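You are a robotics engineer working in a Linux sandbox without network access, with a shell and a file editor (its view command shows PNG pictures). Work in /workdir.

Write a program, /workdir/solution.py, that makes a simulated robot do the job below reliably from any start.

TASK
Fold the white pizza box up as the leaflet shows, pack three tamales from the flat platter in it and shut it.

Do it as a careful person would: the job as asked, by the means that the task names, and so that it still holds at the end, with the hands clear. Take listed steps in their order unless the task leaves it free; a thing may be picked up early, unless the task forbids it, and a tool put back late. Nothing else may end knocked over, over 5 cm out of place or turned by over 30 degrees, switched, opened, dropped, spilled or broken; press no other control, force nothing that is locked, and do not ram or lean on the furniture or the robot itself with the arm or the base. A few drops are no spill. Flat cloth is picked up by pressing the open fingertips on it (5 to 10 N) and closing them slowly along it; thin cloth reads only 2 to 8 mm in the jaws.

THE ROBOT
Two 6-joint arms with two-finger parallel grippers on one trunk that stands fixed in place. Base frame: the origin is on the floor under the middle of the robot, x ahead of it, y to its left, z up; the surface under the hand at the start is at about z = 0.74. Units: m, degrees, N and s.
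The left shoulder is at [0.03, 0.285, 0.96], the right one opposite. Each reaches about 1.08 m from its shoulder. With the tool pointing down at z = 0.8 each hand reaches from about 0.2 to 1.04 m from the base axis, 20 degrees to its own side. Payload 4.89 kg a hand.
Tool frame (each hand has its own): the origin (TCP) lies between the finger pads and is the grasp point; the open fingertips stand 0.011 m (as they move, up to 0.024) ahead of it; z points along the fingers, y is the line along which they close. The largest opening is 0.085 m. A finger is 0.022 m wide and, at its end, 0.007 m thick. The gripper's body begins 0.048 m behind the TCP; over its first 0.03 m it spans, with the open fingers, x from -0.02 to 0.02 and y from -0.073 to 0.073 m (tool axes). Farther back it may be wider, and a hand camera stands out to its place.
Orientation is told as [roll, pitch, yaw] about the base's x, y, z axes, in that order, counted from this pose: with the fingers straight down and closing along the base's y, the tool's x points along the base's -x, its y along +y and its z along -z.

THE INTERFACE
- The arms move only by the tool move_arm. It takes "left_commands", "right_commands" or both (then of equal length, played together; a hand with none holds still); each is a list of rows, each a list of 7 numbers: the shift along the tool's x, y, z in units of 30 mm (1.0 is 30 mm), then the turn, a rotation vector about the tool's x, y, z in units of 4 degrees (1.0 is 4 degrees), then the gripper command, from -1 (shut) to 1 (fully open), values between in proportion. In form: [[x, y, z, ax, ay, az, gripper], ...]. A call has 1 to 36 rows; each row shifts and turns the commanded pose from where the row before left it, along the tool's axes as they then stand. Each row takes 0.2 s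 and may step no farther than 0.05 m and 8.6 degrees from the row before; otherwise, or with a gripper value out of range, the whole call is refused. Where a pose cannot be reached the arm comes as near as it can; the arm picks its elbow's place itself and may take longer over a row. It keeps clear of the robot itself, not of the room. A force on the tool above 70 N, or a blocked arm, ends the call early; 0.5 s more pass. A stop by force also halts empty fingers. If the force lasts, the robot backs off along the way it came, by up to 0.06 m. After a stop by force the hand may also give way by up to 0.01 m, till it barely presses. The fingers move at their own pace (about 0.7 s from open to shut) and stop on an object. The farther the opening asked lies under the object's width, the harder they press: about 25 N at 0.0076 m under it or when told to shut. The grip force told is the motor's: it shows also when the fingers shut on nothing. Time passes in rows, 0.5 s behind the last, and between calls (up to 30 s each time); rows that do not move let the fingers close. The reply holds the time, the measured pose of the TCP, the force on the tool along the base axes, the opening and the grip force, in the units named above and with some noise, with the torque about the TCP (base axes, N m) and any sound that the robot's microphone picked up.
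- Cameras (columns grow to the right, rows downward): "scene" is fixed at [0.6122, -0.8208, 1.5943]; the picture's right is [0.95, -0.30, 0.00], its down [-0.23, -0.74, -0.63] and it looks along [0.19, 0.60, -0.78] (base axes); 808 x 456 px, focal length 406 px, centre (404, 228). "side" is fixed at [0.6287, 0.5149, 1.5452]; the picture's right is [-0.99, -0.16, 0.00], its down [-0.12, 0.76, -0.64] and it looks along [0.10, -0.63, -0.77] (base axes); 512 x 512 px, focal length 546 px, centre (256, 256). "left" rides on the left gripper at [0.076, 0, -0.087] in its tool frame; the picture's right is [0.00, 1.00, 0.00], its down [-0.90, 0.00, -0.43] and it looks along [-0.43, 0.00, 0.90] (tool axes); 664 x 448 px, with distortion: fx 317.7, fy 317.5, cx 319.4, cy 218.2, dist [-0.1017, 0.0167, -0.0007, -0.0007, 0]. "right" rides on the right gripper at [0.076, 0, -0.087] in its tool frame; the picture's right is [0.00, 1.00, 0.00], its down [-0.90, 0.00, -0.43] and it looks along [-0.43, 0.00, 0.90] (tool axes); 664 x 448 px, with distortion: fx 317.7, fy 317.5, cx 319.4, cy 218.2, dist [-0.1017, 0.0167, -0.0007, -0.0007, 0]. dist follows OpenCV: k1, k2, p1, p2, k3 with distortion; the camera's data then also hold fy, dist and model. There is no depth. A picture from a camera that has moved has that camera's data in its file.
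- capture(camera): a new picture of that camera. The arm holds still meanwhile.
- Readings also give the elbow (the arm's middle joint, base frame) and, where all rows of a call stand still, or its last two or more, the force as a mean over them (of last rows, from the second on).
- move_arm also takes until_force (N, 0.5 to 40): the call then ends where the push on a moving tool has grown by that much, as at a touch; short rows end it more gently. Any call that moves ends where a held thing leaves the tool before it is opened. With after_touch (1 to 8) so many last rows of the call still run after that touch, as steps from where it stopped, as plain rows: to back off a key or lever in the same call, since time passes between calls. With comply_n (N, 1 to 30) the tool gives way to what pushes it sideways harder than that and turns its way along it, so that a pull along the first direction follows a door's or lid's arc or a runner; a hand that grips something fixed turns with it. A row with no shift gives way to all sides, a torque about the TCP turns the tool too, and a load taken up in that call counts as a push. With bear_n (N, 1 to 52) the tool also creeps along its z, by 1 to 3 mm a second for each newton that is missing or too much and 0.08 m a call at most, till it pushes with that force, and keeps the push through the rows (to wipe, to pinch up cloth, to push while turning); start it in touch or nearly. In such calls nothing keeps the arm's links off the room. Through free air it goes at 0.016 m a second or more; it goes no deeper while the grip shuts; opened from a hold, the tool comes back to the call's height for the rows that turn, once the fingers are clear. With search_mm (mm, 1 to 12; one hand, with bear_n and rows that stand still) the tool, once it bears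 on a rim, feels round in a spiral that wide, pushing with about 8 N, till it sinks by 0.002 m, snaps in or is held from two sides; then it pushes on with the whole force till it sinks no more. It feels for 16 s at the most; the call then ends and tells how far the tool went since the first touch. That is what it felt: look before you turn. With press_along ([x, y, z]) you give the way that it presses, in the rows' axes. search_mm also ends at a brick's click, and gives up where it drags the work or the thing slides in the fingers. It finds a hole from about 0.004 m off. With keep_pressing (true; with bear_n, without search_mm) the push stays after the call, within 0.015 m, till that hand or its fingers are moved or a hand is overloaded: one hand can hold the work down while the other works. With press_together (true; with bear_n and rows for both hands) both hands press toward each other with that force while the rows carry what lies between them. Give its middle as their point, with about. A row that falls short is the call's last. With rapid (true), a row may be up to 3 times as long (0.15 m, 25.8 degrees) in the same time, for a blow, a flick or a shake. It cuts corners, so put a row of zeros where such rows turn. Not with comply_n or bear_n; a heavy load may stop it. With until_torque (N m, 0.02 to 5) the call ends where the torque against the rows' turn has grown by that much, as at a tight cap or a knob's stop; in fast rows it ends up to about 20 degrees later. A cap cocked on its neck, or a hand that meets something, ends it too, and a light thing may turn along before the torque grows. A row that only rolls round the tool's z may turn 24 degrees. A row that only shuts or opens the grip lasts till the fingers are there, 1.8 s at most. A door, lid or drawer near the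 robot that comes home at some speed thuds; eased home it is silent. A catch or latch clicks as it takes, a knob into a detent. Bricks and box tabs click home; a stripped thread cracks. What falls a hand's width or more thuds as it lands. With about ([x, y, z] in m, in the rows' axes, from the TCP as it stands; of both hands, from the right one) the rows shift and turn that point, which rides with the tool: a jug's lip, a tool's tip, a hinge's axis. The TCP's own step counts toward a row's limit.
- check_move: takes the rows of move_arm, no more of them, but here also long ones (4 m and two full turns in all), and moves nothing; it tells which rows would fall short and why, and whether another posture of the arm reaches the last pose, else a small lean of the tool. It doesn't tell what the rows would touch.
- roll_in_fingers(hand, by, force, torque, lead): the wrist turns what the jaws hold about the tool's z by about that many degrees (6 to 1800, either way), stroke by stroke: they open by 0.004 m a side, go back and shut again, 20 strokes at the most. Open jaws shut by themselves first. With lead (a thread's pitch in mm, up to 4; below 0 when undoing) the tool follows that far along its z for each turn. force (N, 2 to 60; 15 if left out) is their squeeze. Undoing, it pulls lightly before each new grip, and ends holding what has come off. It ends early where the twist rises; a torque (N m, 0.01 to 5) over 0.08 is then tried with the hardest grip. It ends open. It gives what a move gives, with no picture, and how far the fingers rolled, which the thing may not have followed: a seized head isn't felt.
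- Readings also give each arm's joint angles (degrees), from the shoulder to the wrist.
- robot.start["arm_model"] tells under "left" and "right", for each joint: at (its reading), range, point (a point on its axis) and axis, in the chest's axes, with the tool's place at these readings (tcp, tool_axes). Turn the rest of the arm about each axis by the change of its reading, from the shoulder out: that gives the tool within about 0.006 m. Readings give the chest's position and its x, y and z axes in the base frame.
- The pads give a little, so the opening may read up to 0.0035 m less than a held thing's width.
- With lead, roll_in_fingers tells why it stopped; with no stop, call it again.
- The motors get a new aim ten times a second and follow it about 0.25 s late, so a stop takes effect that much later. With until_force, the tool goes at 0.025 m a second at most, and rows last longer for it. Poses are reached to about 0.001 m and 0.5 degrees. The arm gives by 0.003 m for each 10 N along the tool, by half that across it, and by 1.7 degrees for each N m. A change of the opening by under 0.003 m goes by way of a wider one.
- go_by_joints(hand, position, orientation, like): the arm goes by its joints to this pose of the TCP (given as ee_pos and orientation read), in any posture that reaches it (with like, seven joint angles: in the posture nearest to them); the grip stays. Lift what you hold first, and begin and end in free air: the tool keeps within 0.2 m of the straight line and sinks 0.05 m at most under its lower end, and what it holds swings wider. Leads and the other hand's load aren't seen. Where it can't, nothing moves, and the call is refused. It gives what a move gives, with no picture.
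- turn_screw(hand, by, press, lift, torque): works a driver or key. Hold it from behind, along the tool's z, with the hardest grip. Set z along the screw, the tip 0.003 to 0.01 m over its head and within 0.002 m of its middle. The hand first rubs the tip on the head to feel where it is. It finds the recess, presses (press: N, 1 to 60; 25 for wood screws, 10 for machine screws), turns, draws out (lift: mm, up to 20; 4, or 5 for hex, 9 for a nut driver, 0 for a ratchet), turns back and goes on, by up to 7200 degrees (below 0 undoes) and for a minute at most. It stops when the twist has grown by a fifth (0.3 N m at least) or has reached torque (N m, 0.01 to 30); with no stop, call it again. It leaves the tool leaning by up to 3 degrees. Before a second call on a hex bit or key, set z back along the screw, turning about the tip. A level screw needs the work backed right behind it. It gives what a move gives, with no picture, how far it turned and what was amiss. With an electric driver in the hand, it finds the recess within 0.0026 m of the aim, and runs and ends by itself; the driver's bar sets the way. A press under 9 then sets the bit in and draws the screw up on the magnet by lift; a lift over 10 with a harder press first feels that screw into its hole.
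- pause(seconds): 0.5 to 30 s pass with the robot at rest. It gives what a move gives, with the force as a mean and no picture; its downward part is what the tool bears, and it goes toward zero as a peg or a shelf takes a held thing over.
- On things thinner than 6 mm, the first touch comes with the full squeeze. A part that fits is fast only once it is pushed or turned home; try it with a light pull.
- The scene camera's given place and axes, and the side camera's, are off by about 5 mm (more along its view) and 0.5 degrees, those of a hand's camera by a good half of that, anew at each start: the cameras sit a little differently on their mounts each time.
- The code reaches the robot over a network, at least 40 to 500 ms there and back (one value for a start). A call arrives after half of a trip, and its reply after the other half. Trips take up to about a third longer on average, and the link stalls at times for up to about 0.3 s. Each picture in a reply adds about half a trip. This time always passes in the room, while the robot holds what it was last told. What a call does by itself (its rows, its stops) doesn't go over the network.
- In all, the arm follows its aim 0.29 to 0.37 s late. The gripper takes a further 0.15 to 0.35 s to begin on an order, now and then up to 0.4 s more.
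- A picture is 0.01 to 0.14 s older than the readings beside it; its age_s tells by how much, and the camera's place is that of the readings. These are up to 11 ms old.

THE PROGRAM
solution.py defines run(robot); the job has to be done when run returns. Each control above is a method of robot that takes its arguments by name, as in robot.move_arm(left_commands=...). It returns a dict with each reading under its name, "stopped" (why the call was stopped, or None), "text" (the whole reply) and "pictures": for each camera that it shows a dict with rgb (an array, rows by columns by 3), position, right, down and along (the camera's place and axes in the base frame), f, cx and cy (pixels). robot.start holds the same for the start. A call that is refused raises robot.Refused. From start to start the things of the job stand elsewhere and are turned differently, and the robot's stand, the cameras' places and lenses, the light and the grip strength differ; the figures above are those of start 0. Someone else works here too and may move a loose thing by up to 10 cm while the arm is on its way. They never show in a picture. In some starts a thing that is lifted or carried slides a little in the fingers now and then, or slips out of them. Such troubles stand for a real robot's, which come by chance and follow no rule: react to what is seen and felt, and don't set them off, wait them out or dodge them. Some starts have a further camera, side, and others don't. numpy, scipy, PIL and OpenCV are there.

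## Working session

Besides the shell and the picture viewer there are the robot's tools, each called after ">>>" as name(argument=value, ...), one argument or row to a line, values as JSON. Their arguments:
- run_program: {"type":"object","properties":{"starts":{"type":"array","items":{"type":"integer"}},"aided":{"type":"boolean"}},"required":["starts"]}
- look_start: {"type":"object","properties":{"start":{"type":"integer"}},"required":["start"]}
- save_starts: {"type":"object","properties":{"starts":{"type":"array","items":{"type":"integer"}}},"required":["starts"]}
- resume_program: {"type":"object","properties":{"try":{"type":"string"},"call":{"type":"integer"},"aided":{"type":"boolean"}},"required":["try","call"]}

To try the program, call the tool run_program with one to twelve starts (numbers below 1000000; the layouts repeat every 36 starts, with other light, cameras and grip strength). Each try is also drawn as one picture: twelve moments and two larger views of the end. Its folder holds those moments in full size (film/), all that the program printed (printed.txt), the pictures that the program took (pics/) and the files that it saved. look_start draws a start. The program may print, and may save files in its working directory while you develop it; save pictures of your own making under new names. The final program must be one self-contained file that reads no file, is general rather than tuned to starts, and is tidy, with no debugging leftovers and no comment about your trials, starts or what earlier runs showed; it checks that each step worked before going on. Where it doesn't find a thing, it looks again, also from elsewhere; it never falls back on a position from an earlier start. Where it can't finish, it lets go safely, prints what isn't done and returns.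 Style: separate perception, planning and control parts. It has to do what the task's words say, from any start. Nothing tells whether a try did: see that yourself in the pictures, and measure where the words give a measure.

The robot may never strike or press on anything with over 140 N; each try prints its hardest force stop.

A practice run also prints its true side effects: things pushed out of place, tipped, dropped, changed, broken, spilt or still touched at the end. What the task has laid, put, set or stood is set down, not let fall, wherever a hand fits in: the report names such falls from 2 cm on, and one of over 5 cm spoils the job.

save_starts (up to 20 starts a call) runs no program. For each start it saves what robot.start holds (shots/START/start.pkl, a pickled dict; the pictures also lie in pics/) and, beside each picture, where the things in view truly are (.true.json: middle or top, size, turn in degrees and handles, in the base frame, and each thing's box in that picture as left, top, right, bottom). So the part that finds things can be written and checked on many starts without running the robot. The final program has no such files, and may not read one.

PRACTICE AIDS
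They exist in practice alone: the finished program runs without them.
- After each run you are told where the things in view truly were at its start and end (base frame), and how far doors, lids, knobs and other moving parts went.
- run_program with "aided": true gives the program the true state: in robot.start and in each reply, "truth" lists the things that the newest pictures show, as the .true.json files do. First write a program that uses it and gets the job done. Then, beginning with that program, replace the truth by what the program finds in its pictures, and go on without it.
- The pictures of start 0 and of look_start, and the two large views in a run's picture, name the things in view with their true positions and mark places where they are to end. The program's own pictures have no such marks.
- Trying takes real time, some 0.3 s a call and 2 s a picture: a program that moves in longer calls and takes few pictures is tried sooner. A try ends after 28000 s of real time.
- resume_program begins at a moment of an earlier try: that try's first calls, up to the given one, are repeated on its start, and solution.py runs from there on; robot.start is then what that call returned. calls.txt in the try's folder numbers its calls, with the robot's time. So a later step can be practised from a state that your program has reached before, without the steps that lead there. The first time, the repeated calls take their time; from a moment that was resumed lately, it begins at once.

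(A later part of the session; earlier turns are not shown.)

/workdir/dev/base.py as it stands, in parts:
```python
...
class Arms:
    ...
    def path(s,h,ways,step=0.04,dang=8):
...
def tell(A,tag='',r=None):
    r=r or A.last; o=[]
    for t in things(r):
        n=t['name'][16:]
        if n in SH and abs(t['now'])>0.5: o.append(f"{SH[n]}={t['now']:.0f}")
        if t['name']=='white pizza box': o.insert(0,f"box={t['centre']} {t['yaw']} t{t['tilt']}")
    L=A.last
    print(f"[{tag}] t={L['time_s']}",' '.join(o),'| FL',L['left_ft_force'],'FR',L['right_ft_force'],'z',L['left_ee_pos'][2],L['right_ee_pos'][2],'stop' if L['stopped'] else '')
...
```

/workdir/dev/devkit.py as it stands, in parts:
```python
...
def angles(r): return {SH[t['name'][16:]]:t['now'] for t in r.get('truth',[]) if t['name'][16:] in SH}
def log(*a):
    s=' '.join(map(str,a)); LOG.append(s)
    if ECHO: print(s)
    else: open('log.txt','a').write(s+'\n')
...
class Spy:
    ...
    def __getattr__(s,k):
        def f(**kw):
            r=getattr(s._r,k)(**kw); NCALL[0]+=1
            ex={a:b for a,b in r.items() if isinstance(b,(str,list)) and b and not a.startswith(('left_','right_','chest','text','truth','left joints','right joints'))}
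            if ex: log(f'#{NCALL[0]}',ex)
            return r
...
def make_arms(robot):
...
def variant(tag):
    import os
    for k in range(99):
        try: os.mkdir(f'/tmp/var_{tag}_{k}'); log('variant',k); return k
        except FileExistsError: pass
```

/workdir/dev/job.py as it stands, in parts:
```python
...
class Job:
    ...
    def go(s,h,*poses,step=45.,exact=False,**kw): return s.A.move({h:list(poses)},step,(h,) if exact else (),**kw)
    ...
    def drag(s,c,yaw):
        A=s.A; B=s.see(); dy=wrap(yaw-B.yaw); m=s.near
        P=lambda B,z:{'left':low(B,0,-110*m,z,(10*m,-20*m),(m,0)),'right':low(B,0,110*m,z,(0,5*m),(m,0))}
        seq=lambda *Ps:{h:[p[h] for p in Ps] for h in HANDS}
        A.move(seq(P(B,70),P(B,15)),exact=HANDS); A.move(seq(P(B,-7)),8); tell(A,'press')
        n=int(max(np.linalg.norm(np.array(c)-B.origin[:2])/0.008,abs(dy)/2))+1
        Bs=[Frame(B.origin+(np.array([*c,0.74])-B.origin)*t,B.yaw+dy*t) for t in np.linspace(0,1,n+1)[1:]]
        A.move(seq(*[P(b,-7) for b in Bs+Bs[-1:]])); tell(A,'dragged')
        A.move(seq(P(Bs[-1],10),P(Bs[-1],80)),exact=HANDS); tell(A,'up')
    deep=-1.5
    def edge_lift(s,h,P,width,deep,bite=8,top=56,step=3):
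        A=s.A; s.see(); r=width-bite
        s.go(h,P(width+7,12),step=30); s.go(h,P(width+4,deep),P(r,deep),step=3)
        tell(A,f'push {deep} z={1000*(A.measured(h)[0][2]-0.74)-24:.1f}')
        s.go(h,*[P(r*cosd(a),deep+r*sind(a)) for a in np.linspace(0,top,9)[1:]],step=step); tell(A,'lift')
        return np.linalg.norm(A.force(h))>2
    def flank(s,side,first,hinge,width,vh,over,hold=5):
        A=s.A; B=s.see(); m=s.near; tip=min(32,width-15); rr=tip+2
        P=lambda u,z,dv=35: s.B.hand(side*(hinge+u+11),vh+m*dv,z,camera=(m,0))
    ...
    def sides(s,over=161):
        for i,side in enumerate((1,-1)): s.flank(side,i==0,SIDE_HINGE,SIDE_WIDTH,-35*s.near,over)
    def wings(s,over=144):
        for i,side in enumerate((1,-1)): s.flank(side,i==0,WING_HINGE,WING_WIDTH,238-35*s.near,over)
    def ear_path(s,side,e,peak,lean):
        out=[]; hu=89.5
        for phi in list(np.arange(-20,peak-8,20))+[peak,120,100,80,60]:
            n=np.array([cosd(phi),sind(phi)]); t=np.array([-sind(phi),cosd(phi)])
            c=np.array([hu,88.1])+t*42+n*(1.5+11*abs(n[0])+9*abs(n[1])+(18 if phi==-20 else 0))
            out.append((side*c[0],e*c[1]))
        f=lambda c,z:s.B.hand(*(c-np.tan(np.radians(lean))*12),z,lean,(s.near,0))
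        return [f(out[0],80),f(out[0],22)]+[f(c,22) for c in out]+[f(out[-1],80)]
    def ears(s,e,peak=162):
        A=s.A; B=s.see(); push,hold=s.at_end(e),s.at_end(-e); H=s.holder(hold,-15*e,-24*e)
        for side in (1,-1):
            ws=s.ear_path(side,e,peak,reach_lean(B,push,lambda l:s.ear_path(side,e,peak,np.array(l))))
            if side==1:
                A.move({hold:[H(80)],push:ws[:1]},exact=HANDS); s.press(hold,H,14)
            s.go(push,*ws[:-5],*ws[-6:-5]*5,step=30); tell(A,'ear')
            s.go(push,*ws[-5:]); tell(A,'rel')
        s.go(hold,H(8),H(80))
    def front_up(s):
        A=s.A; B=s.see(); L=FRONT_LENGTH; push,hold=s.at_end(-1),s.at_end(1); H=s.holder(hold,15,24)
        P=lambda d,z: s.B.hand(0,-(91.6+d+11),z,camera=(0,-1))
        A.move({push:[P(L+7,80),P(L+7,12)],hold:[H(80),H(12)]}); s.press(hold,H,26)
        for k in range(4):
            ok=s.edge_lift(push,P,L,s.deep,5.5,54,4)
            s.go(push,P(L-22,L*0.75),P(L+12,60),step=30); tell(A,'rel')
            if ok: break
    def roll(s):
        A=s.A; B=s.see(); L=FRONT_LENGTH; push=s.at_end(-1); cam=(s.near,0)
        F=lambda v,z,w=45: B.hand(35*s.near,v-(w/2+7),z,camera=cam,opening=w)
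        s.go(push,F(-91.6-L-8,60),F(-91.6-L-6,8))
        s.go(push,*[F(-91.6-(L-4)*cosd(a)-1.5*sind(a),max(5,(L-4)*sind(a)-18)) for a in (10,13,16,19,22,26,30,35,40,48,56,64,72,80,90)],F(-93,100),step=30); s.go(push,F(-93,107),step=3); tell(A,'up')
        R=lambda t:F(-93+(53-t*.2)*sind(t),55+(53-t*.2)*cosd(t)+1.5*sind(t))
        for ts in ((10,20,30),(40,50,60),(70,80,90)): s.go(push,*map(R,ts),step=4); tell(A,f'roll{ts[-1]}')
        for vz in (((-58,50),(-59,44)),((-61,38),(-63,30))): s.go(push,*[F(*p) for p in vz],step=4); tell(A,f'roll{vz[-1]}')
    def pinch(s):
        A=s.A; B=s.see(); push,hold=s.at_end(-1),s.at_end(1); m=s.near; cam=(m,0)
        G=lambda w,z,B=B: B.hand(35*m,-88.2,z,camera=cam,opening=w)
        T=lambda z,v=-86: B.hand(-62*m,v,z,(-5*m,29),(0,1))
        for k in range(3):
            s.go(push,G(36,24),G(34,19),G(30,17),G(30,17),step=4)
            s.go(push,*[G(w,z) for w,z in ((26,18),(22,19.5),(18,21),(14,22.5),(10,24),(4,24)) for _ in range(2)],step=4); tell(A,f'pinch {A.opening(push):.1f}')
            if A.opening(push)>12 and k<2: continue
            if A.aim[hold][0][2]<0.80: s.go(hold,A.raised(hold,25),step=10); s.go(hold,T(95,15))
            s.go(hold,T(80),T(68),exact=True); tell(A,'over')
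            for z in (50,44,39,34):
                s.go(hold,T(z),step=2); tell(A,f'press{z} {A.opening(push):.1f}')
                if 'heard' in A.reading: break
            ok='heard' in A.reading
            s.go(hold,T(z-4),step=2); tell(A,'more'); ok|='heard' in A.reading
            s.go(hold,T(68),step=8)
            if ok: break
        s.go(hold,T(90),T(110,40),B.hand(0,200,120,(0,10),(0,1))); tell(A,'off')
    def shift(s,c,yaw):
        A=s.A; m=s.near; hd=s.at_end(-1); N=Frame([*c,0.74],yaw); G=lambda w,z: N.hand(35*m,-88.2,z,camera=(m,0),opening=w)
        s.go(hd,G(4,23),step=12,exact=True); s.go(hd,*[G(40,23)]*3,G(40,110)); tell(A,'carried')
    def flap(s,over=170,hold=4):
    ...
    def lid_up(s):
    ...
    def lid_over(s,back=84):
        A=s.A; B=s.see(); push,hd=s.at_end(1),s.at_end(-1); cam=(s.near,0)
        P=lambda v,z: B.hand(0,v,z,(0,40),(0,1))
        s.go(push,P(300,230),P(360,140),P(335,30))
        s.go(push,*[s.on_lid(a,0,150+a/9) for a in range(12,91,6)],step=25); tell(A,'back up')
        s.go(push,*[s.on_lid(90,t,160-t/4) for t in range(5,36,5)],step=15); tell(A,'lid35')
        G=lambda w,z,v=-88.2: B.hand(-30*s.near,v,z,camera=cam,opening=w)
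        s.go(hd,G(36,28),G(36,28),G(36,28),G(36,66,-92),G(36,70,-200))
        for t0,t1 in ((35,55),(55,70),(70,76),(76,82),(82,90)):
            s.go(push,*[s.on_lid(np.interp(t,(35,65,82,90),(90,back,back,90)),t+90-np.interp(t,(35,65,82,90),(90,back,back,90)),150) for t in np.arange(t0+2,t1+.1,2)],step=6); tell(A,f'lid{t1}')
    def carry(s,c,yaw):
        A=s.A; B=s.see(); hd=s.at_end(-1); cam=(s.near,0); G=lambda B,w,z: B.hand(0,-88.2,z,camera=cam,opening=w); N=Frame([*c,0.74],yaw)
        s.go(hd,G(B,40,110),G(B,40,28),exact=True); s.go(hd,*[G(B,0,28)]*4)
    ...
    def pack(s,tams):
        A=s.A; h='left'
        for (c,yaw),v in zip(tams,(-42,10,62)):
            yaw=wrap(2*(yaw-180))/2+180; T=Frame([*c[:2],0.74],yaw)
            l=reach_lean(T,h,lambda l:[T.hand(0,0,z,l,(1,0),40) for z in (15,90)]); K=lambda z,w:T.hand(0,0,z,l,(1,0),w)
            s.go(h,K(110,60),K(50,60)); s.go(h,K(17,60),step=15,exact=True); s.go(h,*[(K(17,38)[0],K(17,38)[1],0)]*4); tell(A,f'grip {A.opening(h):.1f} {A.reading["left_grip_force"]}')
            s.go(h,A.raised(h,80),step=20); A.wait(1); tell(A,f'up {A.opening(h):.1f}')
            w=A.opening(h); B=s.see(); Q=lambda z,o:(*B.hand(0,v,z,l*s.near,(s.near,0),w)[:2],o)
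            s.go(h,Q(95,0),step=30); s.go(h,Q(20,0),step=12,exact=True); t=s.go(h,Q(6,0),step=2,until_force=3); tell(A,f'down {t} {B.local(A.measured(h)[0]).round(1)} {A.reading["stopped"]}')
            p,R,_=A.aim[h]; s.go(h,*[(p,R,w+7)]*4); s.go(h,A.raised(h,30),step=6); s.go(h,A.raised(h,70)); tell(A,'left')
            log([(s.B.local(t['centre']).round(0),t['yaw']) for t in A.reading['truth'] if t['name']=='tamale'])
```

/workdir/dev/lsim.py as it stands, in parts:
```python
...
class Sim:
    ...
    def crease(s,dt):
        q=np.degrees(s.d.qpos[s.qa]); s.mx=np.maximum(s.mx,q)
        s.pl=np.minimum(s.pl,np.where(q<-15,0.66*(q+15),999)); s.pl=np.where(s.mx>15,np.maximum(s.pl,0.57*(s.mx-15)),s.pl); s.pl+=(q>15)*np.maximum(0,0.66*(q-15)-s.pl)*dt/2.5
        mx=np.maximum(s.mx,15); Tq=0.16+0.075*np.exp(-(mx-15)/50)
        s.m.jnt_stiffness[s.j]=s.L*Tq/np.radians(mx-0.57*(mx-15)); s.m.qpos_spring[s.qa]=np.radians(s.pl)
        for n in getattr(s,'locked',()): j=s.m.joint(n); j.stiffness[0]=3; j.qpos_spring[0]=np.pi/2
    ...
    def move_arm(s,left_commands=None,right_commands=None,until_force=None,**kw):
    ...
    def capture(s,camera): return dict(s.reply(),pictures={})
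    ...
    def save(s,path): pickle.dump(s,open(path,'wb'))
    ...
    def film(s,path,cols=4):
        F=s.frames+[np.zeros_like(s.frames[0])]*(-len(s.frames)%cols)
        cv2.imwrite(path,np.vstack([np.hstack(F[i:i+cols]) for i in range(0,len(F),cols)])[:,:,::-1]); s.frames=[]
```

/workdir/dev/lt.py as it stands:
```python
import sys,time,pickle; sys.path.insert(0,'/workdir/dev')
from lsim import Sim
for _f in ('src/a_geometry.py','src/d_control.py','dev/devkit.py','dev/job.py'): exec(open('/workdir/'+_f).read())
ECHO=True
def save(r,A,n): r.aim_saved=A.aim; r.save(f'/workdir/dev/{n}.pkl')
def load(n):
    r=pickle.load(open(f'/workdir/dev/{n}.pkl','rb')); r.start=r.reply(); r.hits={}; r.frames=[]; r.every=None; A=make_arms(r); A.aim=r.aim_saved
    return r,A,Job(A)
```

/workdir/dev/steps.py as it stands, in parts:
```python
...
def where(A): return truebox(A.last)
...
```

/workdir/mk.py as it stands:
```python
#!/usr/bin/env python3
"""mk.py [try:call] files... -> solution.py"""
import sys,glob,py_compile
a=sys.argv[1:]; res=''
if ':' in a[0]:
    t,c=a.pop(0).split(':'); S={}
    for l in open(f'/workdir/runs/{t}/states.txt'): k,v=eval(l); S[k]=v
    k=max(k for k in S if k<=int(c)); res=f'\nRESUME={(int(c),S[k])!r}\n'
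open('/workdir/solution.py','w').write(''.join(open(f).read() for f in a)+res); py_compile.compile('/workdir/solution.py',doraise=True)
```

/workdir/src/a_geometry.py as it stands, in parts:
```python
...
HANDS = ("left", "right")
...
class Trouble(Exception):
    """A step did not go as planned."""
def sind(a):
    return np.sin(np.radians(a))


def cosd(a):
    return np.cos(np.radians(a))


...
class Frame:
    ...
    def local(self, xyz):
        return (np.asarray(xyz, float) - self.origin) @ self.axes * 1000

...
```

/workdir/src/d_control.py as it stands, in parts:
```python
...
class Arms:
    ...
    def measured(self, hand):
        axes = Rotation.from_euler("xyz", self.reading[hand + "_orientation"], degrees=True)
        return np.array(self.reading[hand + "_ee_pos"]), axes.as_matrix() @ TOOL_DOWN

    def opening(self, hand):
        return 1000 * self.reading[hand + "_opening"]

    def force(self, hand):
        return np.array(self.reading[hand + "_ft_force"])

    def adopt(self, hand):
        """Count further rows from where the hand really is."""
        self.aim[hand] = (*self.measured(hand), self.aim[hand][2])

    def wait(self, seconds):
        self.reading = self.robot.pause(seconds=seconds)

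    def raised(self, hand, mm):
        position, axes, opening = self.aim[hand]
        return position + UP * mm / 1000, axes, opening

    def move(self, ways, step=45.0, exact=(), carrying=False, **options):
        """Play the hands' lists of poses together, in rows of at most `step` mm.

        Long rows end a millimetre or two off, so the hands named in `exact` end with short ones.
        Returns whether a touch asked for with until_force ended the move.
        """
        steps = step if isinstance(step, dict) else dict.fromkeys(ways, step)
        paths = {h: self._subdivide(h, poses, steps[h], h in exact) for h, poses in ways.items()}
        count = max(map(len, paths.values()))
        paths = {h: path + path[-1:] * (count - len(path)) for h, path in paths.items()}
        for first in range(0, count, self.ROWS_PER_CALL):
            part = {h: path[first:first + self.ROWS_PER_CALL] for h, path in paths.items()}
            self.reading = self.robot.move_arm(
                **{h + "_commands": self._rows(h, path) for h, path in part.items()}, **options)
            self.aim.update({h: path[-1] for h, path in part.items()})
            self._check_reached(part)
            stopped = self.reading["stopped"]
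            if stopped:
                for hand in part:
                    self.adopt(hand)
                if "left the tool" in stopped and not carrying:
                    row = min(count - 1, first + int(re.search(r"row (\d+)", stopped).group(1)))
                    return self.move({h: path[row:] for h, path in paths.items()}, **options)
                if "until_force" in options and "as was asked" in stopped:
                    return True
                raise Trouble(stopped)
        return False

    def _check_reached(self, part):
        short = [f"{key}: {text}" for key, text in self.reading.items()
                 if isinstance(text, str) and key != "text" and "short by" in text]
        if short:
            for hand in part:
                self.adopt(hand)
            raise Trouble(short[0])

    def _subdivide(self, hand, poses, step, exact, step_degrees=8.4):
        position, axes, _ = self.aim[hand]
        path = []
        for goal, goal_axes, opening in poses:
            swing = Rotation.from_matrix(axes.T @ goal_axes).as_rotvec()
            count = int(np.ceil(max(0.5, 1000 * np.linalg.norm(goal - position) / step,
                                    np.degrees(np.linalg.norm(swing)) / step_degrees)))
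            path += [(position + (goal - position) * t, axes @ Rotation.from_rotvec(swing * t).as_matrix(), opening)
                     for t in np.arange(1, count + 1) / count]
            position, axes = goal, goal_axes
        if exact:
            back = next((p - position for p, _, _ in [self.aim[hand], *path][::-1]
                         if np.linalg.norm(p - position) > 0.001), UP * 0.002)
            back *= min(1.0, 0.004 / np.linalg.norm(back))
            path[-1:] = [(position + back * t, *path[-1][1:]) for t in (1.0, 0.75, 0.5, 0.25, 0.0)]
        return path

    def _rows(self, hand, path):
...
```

```bash
cd /workdir && F='s/ (RB|LB)=(8[5-9]|9[0-2])//g; s/ (RS|LS|RF|LF|FW|WT|IW)=(89|90|91)//g'; for s in 36 72 108; do echo == $s; grep -E "variant|\[(push|lift)\]?" runs/026_start$s/log.txt | sed -E "s/ (RB|LB|RF|LF|RS)=-?[0-9]+//g" | cut -c1-130 ; done; for s in 36 72; do echo == $s; grep -E "\[(up|lid|back|press|off)" runs/026_start$s/log.txt | sed -E "s/ (RB|LB|RF|LF|WT|IW)=-?[0-9]+//g" | cut -c1-150 | grep -v "press[0-9]"; done
```

```text
== 36
variant 2
#10 28s [push -6 z=-5.7] 683,-209,-178 |L 0.8,2.6,24 |R -12,-4,1.7
#11 32s [lift] 685,-209,-178 |L 6,0.9,23 |R -10,-1.6,6
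#18 54s [push -2.5 z=0.0] 681,-209,-178 |L -5,2.9,25 |R 14,-2.1,0.7
#19 59s [lift] 680,-209,-178 LS=51 |L -4,2.6,25 |R 12,-2.1,7
#48 144s [push -2.5 z=-0.1] 682,-210,-178 LS=79 |L -3,13,9 |R -4,0.7,24
#49 152s [lift] 683,-211,-178 LS=79 FW=35 WT=23 IW=14 |L -0.3,4,2.0 |R -4,-3,25
#96 266s [push -6 z=-7.2] 664,-126,173 LS=83 |L -2.2,-0.5,21 |R -6,-0.3,1.1
#97 270s [lift] 664,-126,174 LS=83 RW=44 |L 5,-3.0,19 |R -14,3.0,7
#104 294s [push -2.5 z=0.0] 662,-125,174 LS=83 RW=87 |L -4,2.2,22 |R 15,-2.5,5
#105 298s [lift] 662,-125,173 LS=83 RW=87 LW=48 |L -7,4,22 |R 13,-6,7
#116 329s [push -2.5 z=0.1] 665,-123,173 LS=83 RW=87 LW=89 |L -5,8,26 |R -1.9,-19,6
#117 333s [lift] 665,-123,173 LS=83 RW=87 LW=89 FL=54 |L -3,10,25 |R -0.3,-16,16
#125 360s [lifted] 665,-119,172,t1 LS=86 FW=11 WT=8 LID=7 RW=89 FL=96 |L 1.3,1.3,-0.5 |R -1.1,-2.2,1.0
== 72
variant 0
#10 24s [push -6 z=-6.6] 679,-209,-178 |L 2.6,0.4,24 |R -10,-1.8,-0.6
#11 27s [lift] 681,-208,-178 |L 5,0.1,23 |R -9,-1.8,4
#18 47s [push -1.5 z=0.5] 679,-208,-178 |L -1.1,2.4,26 |R 12,-2.4,0.0
#19 51s [lift] 677,-209,-178 LS=51 |L -3.0,3,26 |R 10,-2.7,5
#48 125s [push -1.5 z=-0.1] 677,-209,-179 LS=78 |L -0.2,12,5 |R -6,-0.8,26
#49 132s [lift] 678,-210,-179 LS=78 FW=37 WT=21 IW=13 |L -0.1,2.9,2.5 |R -5,-2.5,25
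#96 228s [push -6 z=-8.6] 665,-122,175 LS=81 |L -0.5,1.4,23 |R -10,0.4,1.7
#97 232s [lift] 665,-123,175 LS=81 RW=52 |L 4,0.8,22 |R -10,-1.5,6
#104 252s [push -1.5 z=0.8] 664,-122,175 LS=81 RW=89 |L -8,2.3,25 |R 16,-4,0.4
#105 256s [lift] 665,-123,174 LS=81 RW=89 LW=51 |L -8,2.7,24 |R 14,-6,9
#116 282s [push -1.5 z=-0.1] 667,-121,174 LS=81 RW=89 LW=89 |L -3,10,25 |R -3,-23,7
#117 286s [lift] 667,-120,174 LS=81 RW=89 LW=89 FL=51 |L -2.1,11,25 |R -3.0,-15,13
#125 310s [lifted] 667,-117,172,t1 LS=84 FW=21 WT=7 LID=8 RW=88 FL=98 |L 1.7,1.1,-0.4 |R -1.8,-1.4,0.2
== 108
variant 1
#10 27s [push -6 z=-6.5] 683,-210,-178 |L 2.5,1.5,26 |R -11,-4,1.3
#11 31s [lift] 684,-210,-178 |L 4,1.3,24 |R -8,-1.8,2.8
#18 54s [push -2.5 z=0.1] 681,-210,-178 |L -3,4,28 |R 13,0.0,0.4
#19 58s [lift] 679,-210,-179 LS=50 |L -5,4,27 |R 11,-2.5,7
#48 141s [push -2.5 z=-0.2] 681,-210,-178 LS=80 |L -2.3,12,8 |R -2.4,1.3,25
#49 148s [lift] 681,-212,-178 LS=80 FW=36 WT=23 IW=12 |L 0.1,2.3,1.2 |R -2.4,-3,25
#97 261s [push -6 z=1.8] 678,-117,-179 LS=86 |L 1.0,0.0,23 |R -11,-2.5,0.7
#98 265s [lift] 678,-117,-179 LS=86 |L 4,-0.1,23 |R 0.0,-0.1,-0.5
#101 272s [push -6 z=1.3] 678,-116,-179 LS=86 |L 9,0.0,22 |R -19,-2.8,7
#102 276s [lift] 678,-116,-178 LS=86 RW=49 |L 10,0.6,21 |R -15,-0.5,11
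#109 298s [push -2.5 z=6.7] 677,-116,-178 LS=86 RW=79 |L 7,0.3,23 |R -1.1,0.5,0.8
#110 303s [lift] 677,-116,-178 LS=86 RW=79 |L 7,0.4,22 |R -0.2,0.0,-0.7
#113 309s [push -2.5 z=7.4] 677,-116,-178 LS=86 RW=79 |L 7,0.5,22 |R 0.0,0.0,-0.4
#114 313s [lift] 677,-116,-178 LS=86 RW=79 |L 7,1.1,22 |R 0.2,-0.4,0.8
#117 320s [push -2.5 z=8.3] 677,-116,-178 LS=86 RW=79 |L 6,2.4,22 |R 0.4,-0.3,0.9
#118 324s [lift] 677,-116,-178 LS=86 RW=79 |L 6,1.7,23 |R 0.3,0.1,-0.3
#121 331s [push -2.5 z=7.3] 677,-116,-178 LS=86 RW=79 |L 6,0.6,22 |R 0.1,0.2,-0.6
#122 335s [lift] 676,-116,-178 LS=86 RW=79 |L 6,1.8,23 |R -0.1,0.1,-1.2
#133 368s [push -2.5 z=8.4] 676,-116,-178 LS=86 RW=79 |L -6,5,28 |R 0.1,0.1,-0.7
#134 372s [lift] 676,-116,-178 LS=86 RW=79 |L -6,6,28 |R 0.6,-0.7,-0.2
#137 378s [push -2.5 z=7.5] 677,-116,-178 LS=86 RW=79 |L -6,6,28 |R -0.2,-0.7,0.4
#138 382s [lift] 677,-116,-178 LS=86 RW=79 |L -6,5,26 |R -0.8,0.2,-0.2
#141 389s [push -2.5 z=7.1] 677,-116,-178 LS=86 RW=79 |L -6,5,27 |R -0.5,0.1,-0.6
#142 393s [lift] 677,-116,-178 LS=86 RW=79 |L -6,5,27 |R -0.3,-0.2,-1.2
#145 399s [push -2.5 z=9.0] 677,-116,-178 LS=86 RW=79 |L -5,5,26 |R -1.0,0.0,-0.8
#146 403s [lift] 677,-116,-178 LS=86 RW=79 |L -6,3,27 |R 0.2,0.2,0.2
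#188 510s [lifted] 675,-118,-179,t4 LS=86 FW=20 WT=50 IW=110 LID=11 RW=89 |L -0.8,-2.2,1.2 |R 0.2,1.6,-4
== 36
#2 6s [press] 751,-257,-171 |L 0.9,1.0,10 |R -6,-2.0,19
#4 12s [up] 679,-209,-178 |L 0.0,0.3,0.1 |R 0.0,0.1,0.2
#53 163s [up] 683,-210,-178 RS=82 LS=79 FW=12 |L -0.3,0.1,-0.3 |R -4,-2.5,24
#88 244s [off] 683,-211,-178 RS=82 LS=83 FW=12 |L -0.2,-0.2,0.1 |R -0.1,-0.3,0.8
#128 370s [back up] 663,-118,170,t1 RS=82 LS=86 FW=12 LID=10 RW=87 LW=89 FL=96 |L -0.2,1.2,-0.4 |R -0.6,-1.7,-0.9
#129 373s [lid35] 661,-116,169 RS=82 LS=85 FW=12 LID=32 RW=87 LW=89 FL=96 |L -0.5,-0.9,-0.4 |R -0.7,-0.5,1.3
#131 379s [lid55] 665,-97,169 FW=15 BW=91 LID=46 RW=87 LW=89 FL=96 |L -0.8,-0.4,-0.2 |R -1.0,-0.1,1.0
#132 381s [lid70] 665,-96,169 LS=85 FW=15 BW=91 LID=62 RW=87 LW=89 FL=96 |L 0.2,0.1,0.3 |R 0.2,-0.2,1.9
#133 383s [lid76] 664,-94,169 RS=85 LS=86 FW=16 BW=91 LID=70 RW=87 LW=89 FL=96 |L 0.0,0.0,-0.1 |R 0.3,-1.0,1.8
#134 385s [lid82] 664,-94,169 RS=87 LS=87 FW=16 BW=91 LID=79 RW=87 LW=89 FL=96 |L 0.1,0.4,0.2 |R 0.7,0.9,2.2
#135 387s [lid90] 664,-91,169 RS=89 LS=89 FW=17 LID=89 RW=88 LW=89 FL=96 |L 0.5,0.1,-0.2 |R -0.6,-0.9,0.9
#136 388s [press] 664,-91,169 RS=90 LS=90 FW=17 LID=91 RW=88 LW=89 FL=96 |L -0.4,-0.2,1.2 |R 0.9,-0.2,1.5
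#137 390s [press] 664,-91,168 RS=90 LS=90 FW=16 LID=92 RW=88 LW=89 FL=96 |L -0.1,-0.1,0.9 |R 0.4,-0.1,5
#140 392s [off] 664,-92,168 RS=89 LS=89 FW=16 LID=89 RW=88 LW=89 FL=96 |L -0.2,0.9,0.1 |R 0.4,0.0,0.8
#141 394s [off] 664,-92,168 RS=89 LS=88 FW=16 LID=85 RW=88 LW=89 FL=96 |L 0.1,0.3,-0.1 |R 0.1,0.2,0.4
#142 396s [off] 664,-92,168 RS=88 LS=87 FW=16 LID=78 RW=87 LW=89 FL=96 |L 0.1,0.3,0.5 |R -0.4,-0.5,0.3
#143 398s [off] 664,-92,168 LS=87 FW=16 LID=58 RW=87 LW=89 FL=96 |L -0.3,0.3,-0.6 |R 0.0,-0.7,0.9
== 72
#2 5s [press] 751,-257,-171 |L -2.5,1.6,12 |R -5,-0.4,19
#4 11s [up] 676,-208,-179 |L 0.2,-0.2,0.2 |R 0.4,0.1,-0.4
#53 143s [up] 678,-210,-179 RS=82 LS=78 FW=28 |L 0.4,-0.2,0.9 |R -4,-2.8,25
#88 210s [off] 679,-209,-178 RS=83 LS=81 FW=27 |L -0.1,0.1,-0.3 |R 0.7,-0.4,-0.4
#128 319s [back up] 662,-112,169,t3 RS=83 LS=86 FW=21 LID=10 RW=89 LW=88 FL=98 |L 0.7,0.6,-0.4 |R -1.0,0.1,0.1
#129 321s [lid35] 660,-109,167,t1 RS=83 LS=83 FW=21 LID=31 RW=89 LW=88 FL=98 |L 0.2,0.4,0.8 |R -0.3,-0.5,1.7
#131 326s [lid55] 668,-67,168 FW=26 BW=91 LID=38 RW=89 LW=88 FL=98 |L -0.1,0.0,0.3 |R 0.0,-0.3,1.3
#132 328s [lid70] 668,-66,168 FW=27 BW=92 LID=54 RW=89 LW=88 FL=98 |L -0.9,-0.4,0.4 |R 0.0,-0.3,1.4
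#133 330s [lid76] 668,-65,168 FW=27 BW=92 LID=65 RW=89 LW=88 FL=98 |L 0.6,0.2,-0.4 |R -0.2,-0.7,2.0
#134 331s [lid82] 668,-65,168 LS=86 FW=27 BW=92 LID=75 RW=89 LW=88 FL=98 |L -0.2,0.3,-0.9 |R 0.5,0.6,1.6
#135 332s [lid90] 668,-60,168 LS=89 FW=29 BW=91 LID=89 RW=89 LW=88 FL=98 |L -0.5,-0.5,-0.6 |R -1.0,-1.5,2.7
#136 334s [press] 669,-61,168 LS=90 FW=29 BW=91 LID=90 RW=89 LW=88 FL=98 |L 0.1,0.3,1.0 |R -0.1,-0.4,4
#137 334s [press] 669,-61,168 LS=90 FW=29 BW=90 LID=92 RW=89 LW=88 FL=98 |L 0.4,-0.1,-0.2 |R 0.6,0.4,5
#140 336s [off] 669,-61,168 LS=89 FW=29 BW=90 LID=88 RW=89 LW=88 FL=98 |L -0.2,1.0,-0.2 |R -0.2,0.3,-0.1
#141 337s [off] 669,-61,168 LS=88 FW=29 BW=89 LID=83 RW=89 LW=88 FL=98 |L -0.8,-0.5,-0.3 |R -0.4,0.1,0.5
#142 338s [off] 669,-61,168 LS=87 FW=29 BW=86 LID=74 RW=89 LW=88 FL=98 |L -0.3,0.3,-0.5 |R -0.7,-0.1,-0.9
#143 340s [off] 669,-61,168 LS=87 FW=29 LID=55 RW=89 LW=88 FL=98 |L 0.8,0.1,-0.1 |R 0.1,-0.9,-0.1
```

```bash
cd /workdir && F='s/ (RB|LB)=(8[5-9]|9[0-2])//g; s/ (RS|LS|RF|LF|FW|WT|IW)=(89|90|91)//g'; grep -E "\[(up\]|roll|pinch|over|press[0-9]|more|carried|grip [0-9]\.|lifted)|heard|left the" runs/026_start108/log.txt | sed -E "$F" | cut -c1-150
```

```text
#4 12s [up] 680,-211,-178 |L 0.3,-0.8,-1.5 |R 0.0,-0.3,0.6
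#53 161s [up] 681,-212,-179 RS=83 LS=80 RF=88 LF=88 FW=83 WT=14 IW=4 |L 0.2,0.3,0.7 |R -1.4,-3.0,25
#54 164s [roll30] 681,-212,-179 RS=83 LS=80 RF=94 LF=93 WT=20 IW=9 |L -0.7,1.0,2.3 |R -1.7,-3,25
#55 167s [roll60] 681,-212,-179 RS=83 LS=80 RF=101 LF=98 FW=92 WT=40 IW=13 |L -0.6,0.3,4 |R -2.9,-3,26
#56 169s [roll90] 681,-212,-179 RS=83 LS=80 LF=93 WT=38 IW=56 |L 0.7,-1.7,6 |R -2.3,-2.7,24
#57 171s [roll(-59, 44)] 681,-212,-179 RS=83 LS=81 WT=27 IW=86 |L -0.6,-1.7,11 |R -1.8,-2.8,25
#58 173s [roll(-63, 30)] 681,-212,-179 RS=83 LS=83 WT=30 IW=99 |L -1.4,-9,20 |R -1.0,-2.1,24
#60 {'stopped': 'stopped in row 1 (left hand): the held thing left the tool; the commanded pose is now the measured one', 'stopped in row 1 (left hand
#61 180s [pinch 9.5] 682,-211,-178 RS=88 LS=88 WT=57 IW=122 |L 0.2,2.3,-1.6 |R -0.3,-2.7,4
#64 186s [over] 683,-213,-178 RS=88 LS=88 WT=59 IW=120 |L 0.4,-0.5,0.4 |R -0.3,-0.1,-0.5
#65 189s [press50 9.5] 682,-212,-178 RS=88 LS=88 WT=59 IW=120 |L -1.4,1.2,-2.1 |R 0.2,-0.2,1.7
#66 191s [press44 9.5] 683,-212,-178,t1 RS=88 LS=88 WT=60 IW=120 |L 1.3,0.1,-4 |R -2.3,-0.3,8
#67 192s [press39 9.5] 683,-212,-178,t1 RS=88 LS=88 WT=60 IW=119 |L 2.1,0.6,-5 |R -2.5,-1.7,19
#68 194s [press34 9.5] 683,-212,-178,t1 RS=88 LS=88 WT=61 IW=119 |L 2.6,0.8,-4 |R -7,-4,30
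#69 196s [more] 683,-212,-178,t1 RS=88 LS=88 WT=62 IW=117 |L 4,1.3,-5 |R -8,-7,40
#72 204s [pinch 9.3] 682,-213,-178 RS=88 LS=88 WT=59 IW=120 |L 0.5,0.7,-1.5 |R -0.1,0.2,-0.1
#73 206s [over] 682,-213,-178 RS=88 LS=88 WT=59 IW=120 |L 0.0,0.2,-0.8 |R 0.2,-0.1,1.2
#74 210s [press50 9.3] 681,-212,-178,t2 RS=88 LS=88 WT=60 IW=120 |L -0.6,-0.3,-3 |R 1.5,-1.4,2.9
#75 211s [press44 9.3] 681,-212,-178,t3 RS=88 LS=88 WT=60 IW=119 |L -1.5,0.5,-4 |R -0.4,-1.4,10
#76 213s [press39 9.3] 681,-212,-178,t3 RS=88 LS=88 WT=61 IW=119 |L 0.8,0.7,-4 |R -2.6,-3,21
#77 215s [press34 9.3] 681,-212,-178,t3 RS=88 LS=88 WT=62 IW=118 |L 2.0,1.3,-5 |R -4,-4,32
#78 216s [more] 681,-212,-178,t3 RS=88 LS=88 WT=63 IW=116 |L 1.7,0.9,-6 |R -3,-2.8,35
#81 224s [pinch 9.1] 682,-212,-179 RS=88 LS=88 WT=59 IW=121 |L 0.0,0.0,-0.8 |R -0.5,-0.4,0.0
#82 226s [over] 682,-213,-179 RS=88 LS=88 WT=59 IW=120 |L -0.4,-0.5,-0.4 |R -0.1,0.5,0.1
#83 229s [press50 9.1] 681,-212,-179,t2 RS=88 LS=88 WT=60 IW=120 |L -0.3,0.8,-5 |R 1.5,-0.1,4
#84 231s [press44 9.1] 681,-212,-179,t3 RS=88 LS=88 WT=60 IW=119 |L 0.0,0.1,-5 |R 0.9,-2.6,15
#85 232s [press39 9.1] 681,-212,-178,t3 RS=88 LS=88 WT=61 IW=119 |L 1.3,0.1,-5 |R -2.2,-3.0,27
#86 234s [press34 9.1] 681,-212,-178,t3 RS=88 LS=88 WT=62 IW=118 |L 2.1,1.7,-6 |R -6,-4,34
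#87 236s [more] 682,-212,-178,t3 RS=88 LS=88 WT=63 IW=116 |L 2.0,1.4,-5 |R -5,-5,42
#91 246s [carried] 677,-117,-180 RS=88 LS=86 RF=87 LF=86 FW=52 WT=36 IW=71 |L -0.3,0.1,0.3 |R 0.2,0.2,-0.2
#187 504s [grip 3.1] 676,-118,-177 RS=88 LS=85 FW=18 WT=50 IW=109 RW=90 |L 0.0,-3,0.0 |R -0.1,4,1.4
#188 510s [lifted] 675,-118,-179,t4 RS=88 LS=86 FW=20 WT=50 IW=110 LID=11 RW=89 |L -0.8,-2.2,1.2 |R 0.2,1.6,-4
```

```bash
cd /workdir && python - <<'E'
s=open('dev/lsim.py').read()
old=s[s.index("        s.pl=np.minimum(s.pl,np.where(q<-15"):s.index("        mx=np.maximum(s.mx,15)")]
s=s.replace(old,"        s.pl=np.minimum(s.pl,np.where(q<-15,0.66*(q+15),np.maximum(q+9,0))); s.pl=np.where(q>15,np.maximum(s.pl,0.57*(q-15)),s.pl); s.pl+=(q>15)*np.maximum(0,0.65*(q-15)-s.pl)*dt/2.5\n")
open('dev/lsim.py','w').write(s)

s=open('src/d_control.py').read()
a=s.index('    def move(self'); b=s.index('    def _subdivide')
s=s[:a]+'''    def move(self, ways, step=45.0, exact=(), carrying=False, **options):
        """Play the hands' lists of poses together, in rows of at most `step` mm.

        Long rows end a millimetre or two off, so the hands named in `exact` end with short ones.
        Returns whether a touch asked for with until_force ended the move.
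        """
        steps = step if isinstance(step, dict) else dict.fromkeys(ways, step)
        paths = {h: self._subdivide(h, poses, steps[h], h in exact) for h, poses in ways.items()}
        if self._play(paths, carrying, options):
            return True
        astray = [h for h in ways if h in exact and np.linalg.norm(self.force(h)) < 2.5
                  and np.linalg.norm(self.measured(h)[0] - self.aim[h][0]) > 0.0014]
        if astray:
            goals = {h: self.aim[h] for h in astray}
            self.aim.update({h: (self.measured(h)[0], *goals[h][1:]) for h in astray})
            self._play({h: self._subdivide(h, [goals[h]], 3.0, True) for h in astray}, carrying, {})
        return False

    def _play(self, paths, carrying, options):
        count = max(map(len, paths.values()))
        paths = {h: path + path[-1:] * (count - len(path)) for h, path in paths.items()}
        for first in range(0, count, self.ROWS_PER_CALL):
            part = {h: path[first:first + self.ROWS_PER_CALL] for h, path in paths.items()}
            self.reading = self.robot.move_arm(
                **{h + "_commands": self._rows(h, path) for h, path in part.items()}, **options)
            self.aim.update({h: path[-1] for h, path in part.items()})
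            stopped = self.reading["stopped"] or self._fell_short()
            if not stopped:
                continue
            wanted = dict(self.aim)
            for hand in HANDS:
                self.adopt(hand)
            if "until_force" in options and "as was asked" in stopped:
                return True
            if "left the tool" not in stopped or carrying:
                raise Trouble(stopped)
            row = min(count - 1, first + int(re.search(r"row (\\d+)", stopped).group(1)))
            rest = {h: paths[h][row:] if h in paths else [wanted[h]] for h in HANDS}
            return self._play({h: self._subdivide(h, path[:1], 3.0, False) + path[1:] for h, path in rest.items()},
                              carrying, options)
        return False

    def _fell_short(self):
        return next((f"{key}: {text}" for key, text in self.reading.items()
                     if isinstance(text, str) and key != "text" and "short by" in text), None)

'''+s[b:]
open('src/d_control.py','w').write(s)

s=open('dev/job.py').read()
a=s.index("    def ear_path("); b=s.index("    def ears(")
s=s[:a]+'''    ez=9
    def ear_path(s,side,e,peak,lean):
        out=[]; hu=87.5
        for phi in list(np.arange(-20,peak-8,20))+[peak,120,100,80,60]:
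            n=np.array([cosd(phi),sind(phi)]); t=np.array([-sind(phi),cosd(phi)])
            c=np.array([hu,88.1])+t*42+n*(1.5+11*abs(n[0])+9*abs(n[1])+(18 if phi==-20 else 0))
            k=np.clip((phi-100)/40,0,1); l=lean+(0,0); l[0]+=k*(-side*max(0,10+side*l[0]))
            out.append((np.array([side*c[0],e*c[1]])-np.tan(np.radians(l))*12*(1-k),22+(s.ez-22)*k,l))
        f=lambda o,z=None:s.B.hand(*o[0],z or o[1],o[2],(s.near,0))
        return [f(out[0],80),f(out[0])]+[f(o) for o in out]+[f(out[-1],80)]
'''+s[b:]
a=s.index("        s.go(push,F(-91.6-L-8,60)"); b=s.index("        R=lambda t:")
s=s[:a]+'''        def U(a,rho,lean,w):
            p=np.array([-91.6-rho*cosd(a),rho*sind(a)])+(w/2+7)*np.array([-cosd(lean),-sind(lean)])
            return B.hand(35*s.near,*p,(0,-lean),cam,w)
        s.go(push,U(28,L+28,20,0),U(6,L+12,40,0))
        s.go(push,*[U(a,np.interp(a,(7,45,89),(92,92,100)),np.interp(a,(45,89),(40,0)),np.interp(a,(35,75),(0,45))) for a in (7,12,18,24,30,36,42,48,54,60,66,72,78,84,89)],step=15)
        s.go(push,F(-93,105),step=2); tell(A,'up')
'''+s[b:]
a=s.index("            for z in (50,44,39,34):"); b=s.index("            s.go(hold,T(68),step=8)")
s=s[:a]+'''            ok=False
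            for z,zz in ((52,24),(45,21),(39,18),(33,15)):
                A.move({hold:[T(z)],push:[G(s.pw,zz)]},{hold:2,push:1}); tell(A,f'press{z} {A.opening(push):.1f}')
                if ok: break
                ok='heard' in A.reading
            s.zz=zz
'''+s[b:]
s=s.replace("    deep=-1.5\n","    deep=-2; pw=7\n").replace("s.go(hd,G(4,23),step=12,exact=True); s.go(hd,*[G(40,23)]*3,G(40,110))","s.go(hd,G(4,s.zz+1),step=12); s.go(hd,*[G(40,s.zz+1)]*3,G(40,110))")
s=s.replace("def ears(s,e,peak=162)","def ears(s,e,peak=165)").replace("np.array(l))))","np.array(l,float))))")
open('dev/job.py','w').write(s)
E
cat > dev/t7.py <<'E'
exec(open('/workdir/dev/lt.py').read())
r=Sim((0.683,-0.208),181); A=make_arms(r); J=Job(A)
J.sides(); save(r,A,'s1'); r.hits={}; J.ears(1); J.ears(-1); print(r.hits); save(r,A,'s2'); r.hits={}; J.front_up(); save(r,A,'s3'); r.views=[(0,5,(0,-100,70),1.2)]; r.every=1.5; J.roll(); print(r.hits); r.frames=r.frames[:12]; r.film('pics/a.png')
E
time python dev/t7.py | sed 's/np.float64//g' | cut -c1-400 | tail -27
```

```text
#8 18s [rel] 688,-207,-178 RS=22 |L 7,0.7,25 |R 0.0,0.0,0.0
#10 27s [held] 690,-208,-177 RS=140 RF=-6 RB=-6 |L 6,0.3,25 |R -17,0.7,19
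#11 28s [rel] 691,-208,-177 RS=84 |L 6,0.3,25 |R 0.0,0.0,0.0
#14 35s [push -2 z=0.2] 689,-208,-177 RS=82 |L -1.0,0.6,25 |R 13,-0.6,5
#15 39s [lift] 686,-207,-177 RS=81 LS=49 |L -7,1.2,25 |R 13,-0.5,9
#16 40s [rel] 685,-207,-178 RS=81 LS=20 |L -7,1.1,25 |R 0.0,0.0,0.0
#18 49s [held] 685,-207,-178 RS=80 LS=140 LF=-6 LB=-6 |L -6,1.0,25 |R 17,0.8,20
#19 50s [rel] 684,-208,-178 RS=80 LS=84 |L -6,0.9,25 |R 0.0,0.0,0.0
#25 63s [ear] 689,-210,-178 RS=83 LS=81 RB=164 |L 0.8,-0.4,13 |R 0.7,-0.8,0.5
#26 65s [rel] 689,-210,-178 RS=77 LS=81 RB=94 |L 0.8,-0.4,13 |R 0.0,0.0,0.0
#27 71s [ear] 687,-210,-178 RS=78 LS=83 RB=93 LB=165 |L -0.9,-0.2,13 |R -0.6,-0.9,0.4
#28 72s [rel] 687,-210,-178 RS=79 LS=76 RB=93 LB=95 |L -0.9,-0.2,13 |R 0.0,0.0,0.0
#34 86s [ear] 687,-210,-179 RS=82 LS=79 RF=166 RB=92 LB=94 |L 0.7,0.9,0.4 |R 0.2,0.3,13
#35 88s [rel] 687,-210,-179 RS=76 LS=79 RF=96 RB=92 LB=93 |L 0.0,0.0,0.0 |R 0.2,0.2,13
#36 93s [ear] 687,-210,-178 RS=78 LS=83 RF=95 LF=160 RB=92 LB=93 |L -0.6,0.9,0.4 |R -0.5,0.2,13
#37 95s [rel] 687,-210,-178 RS=78 LS=79 RF=95 LF=92 RB=91 LB=93 |L 0.0,0.0,0.0 |R -0.4,0.2,13
{('right_backa', 'right back ear0'): (1.7), ('right_fola', 'right back ear0'): (5.0), ('right_backa', 'left back ear0'): (3.1), ('right_fola', 'left back ear0'): (2.6), ('left_backb', 'right front ear0'): (2.6), ('left_folb', 'right front ear0'): (2.1), ('left_backb', 'left front ear0'): (3.9), ('left_folb', 'left front ear0'): (1.0)}
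#44 108s [push -2 z=0.2] 687,-210,-178 RS=80 LS=80 RF=94 LF=90 RB=91 LB=92 |L -1.4,12,4 |R -0.0,-0.9,24
#45 115s [lift] 687,-212,-178 RS=80 LS=80 RF=93 LF=90 RB=90 LB=92 FW=36 WT=19 IW=13 |L -0.5,6,4 |R 0.2,-2.7,24
#46 116s [rel] 687,-212,-178 RS=80 LS=80 RF=93 LF=90 RB=90 LB=92 FW=14 WT=2 |L 0.0,0.0,0.0 |R 0.2,-2.5,24
#49 124s [up] 687,-219,-178 RS=80 LS=80 RF=93 LF=89 RB=90 LB=91 FW=81 WT=9 IW=5 |L -0.0,1.5,-0.6 |R 0.1,-1.4,24
#50 127s [roll30] 687,-219,-178 RS=80 LS=80 RF=94 LF=94 RB=90 LB=91 FW=91 WT=13 IW=8 |L -0.1,2.0,2.3 |R 0.1,-1.4,24
#51 129s [roll60] 687,-219,-178 RS=80 LS=80 RF=112 LF=112 RB=90 LB=91 FW=94 WT=28 IW=12 |L -0.3,1.0,8 |R 0.1,-1.4,24
#52 131s [roll90] 687,-219,-178 RS=85 LS=86 RF=102 LF=100 RB=90 LB=91 FW=87 WT=76 IW=11 |L 0.4,-0.8,7 |R 0.1,-1.2,24
#53 132s [roll(-59, 44)] 687,-219,-178 RS=91 LS=91 RF=95 LF=92 RB=90 LB=91 FW=85 WT=92 IW=13 |L 0.1,-1.5,16 |R 0.1,-1.2,24
#54 134s [roll(-63, 30)] 687,-219,-178 RS=91 LS=91 RF=89 LF=89 RB=90 LB=91 FW=89 WT=95 IW=58 |L -0.2,-5,11 |R 0.1,-1.1,24
{('left_backb', 'inner wall1'): (1.5), ('left_backb', 'inner wall0'): (5.0)}
real	0m20.185s
user	0m19.378s
sys	0m0.654s
```

```bash
cd /workdir && cat > dev/e14.py <<'E'
def run(robot):
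    A=make_arms(robot); J=Job(A); k=variant('d')%4; wing,flap,J.ez,J.pw=((163,172,9,7),(160,172,9,8.5),(166,176,12,7),(163,176,9,5))[k]
    try:
        J.drag((0.66,-0.195),178); J.sides(); J.ears(1); J.ears(-1); J.front_up(); J.roll(); J.pinch()
        if angles(A.reading).get('WT',90)<80: raise Trouble('not locked')
        J.shift((0.675,-0.115),180); J.wings(wing); J.flap(flap)
        J.go('right',J.B.hand(0,350,150,(0,10),camera=(0,1)))
        J.pack([((0.725,0.111),137),((0.78,0.162),131),((0.835,0.214),136)])
        J.lid_up(); J.lid_over()
        for r in (150,150): J.go('right',A.raised('right',-3),step=2); tell(A,'press')
        A.robot.capture(camera='scene'); A.robot.capture(camera='left')
        for d in (8,10,20,80): J.go('right',A.raised('right',d),step=10); tell(A,'off')
        A.wait(3); tell(A)
    except Trouble as e: tell(A,'TROUBLE'); log(e)
E
python - <<'E'
s=open('/workdir/dev/job.py').read()
s=s.replace("tell(A,f'lid{t1}')\n","tell(A,f'lid{t1}')\n            if np.linalg.norm(A.force(push))>15: raise Trouble('lid jam')\n")
s=s.replace("""tell(A,f'down {t} {B.local(A.measured(h)[0]).round(1)} {A.reading["stopped"]}')""","tell(A,f'down {t} {B.local(A.measured(h)[0]).round(1)}')")
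open('/workdir/dev/job.py','w').write(s)
s=open('/workdir/dev/devkit.py').read()
s=s.replace("if ex: log(f'#{NCALL[0]}',ex)","if ex: log(f'#{NCALL[0]}',str(ex)[:160])")
open('/workdir/dev/devkit.py','w').write(s)
E
./mk.py src/a_geometry.py src/d_control.py dev/devkit.py dev/job.py dev/e14.py
```

```text
(no output)
```

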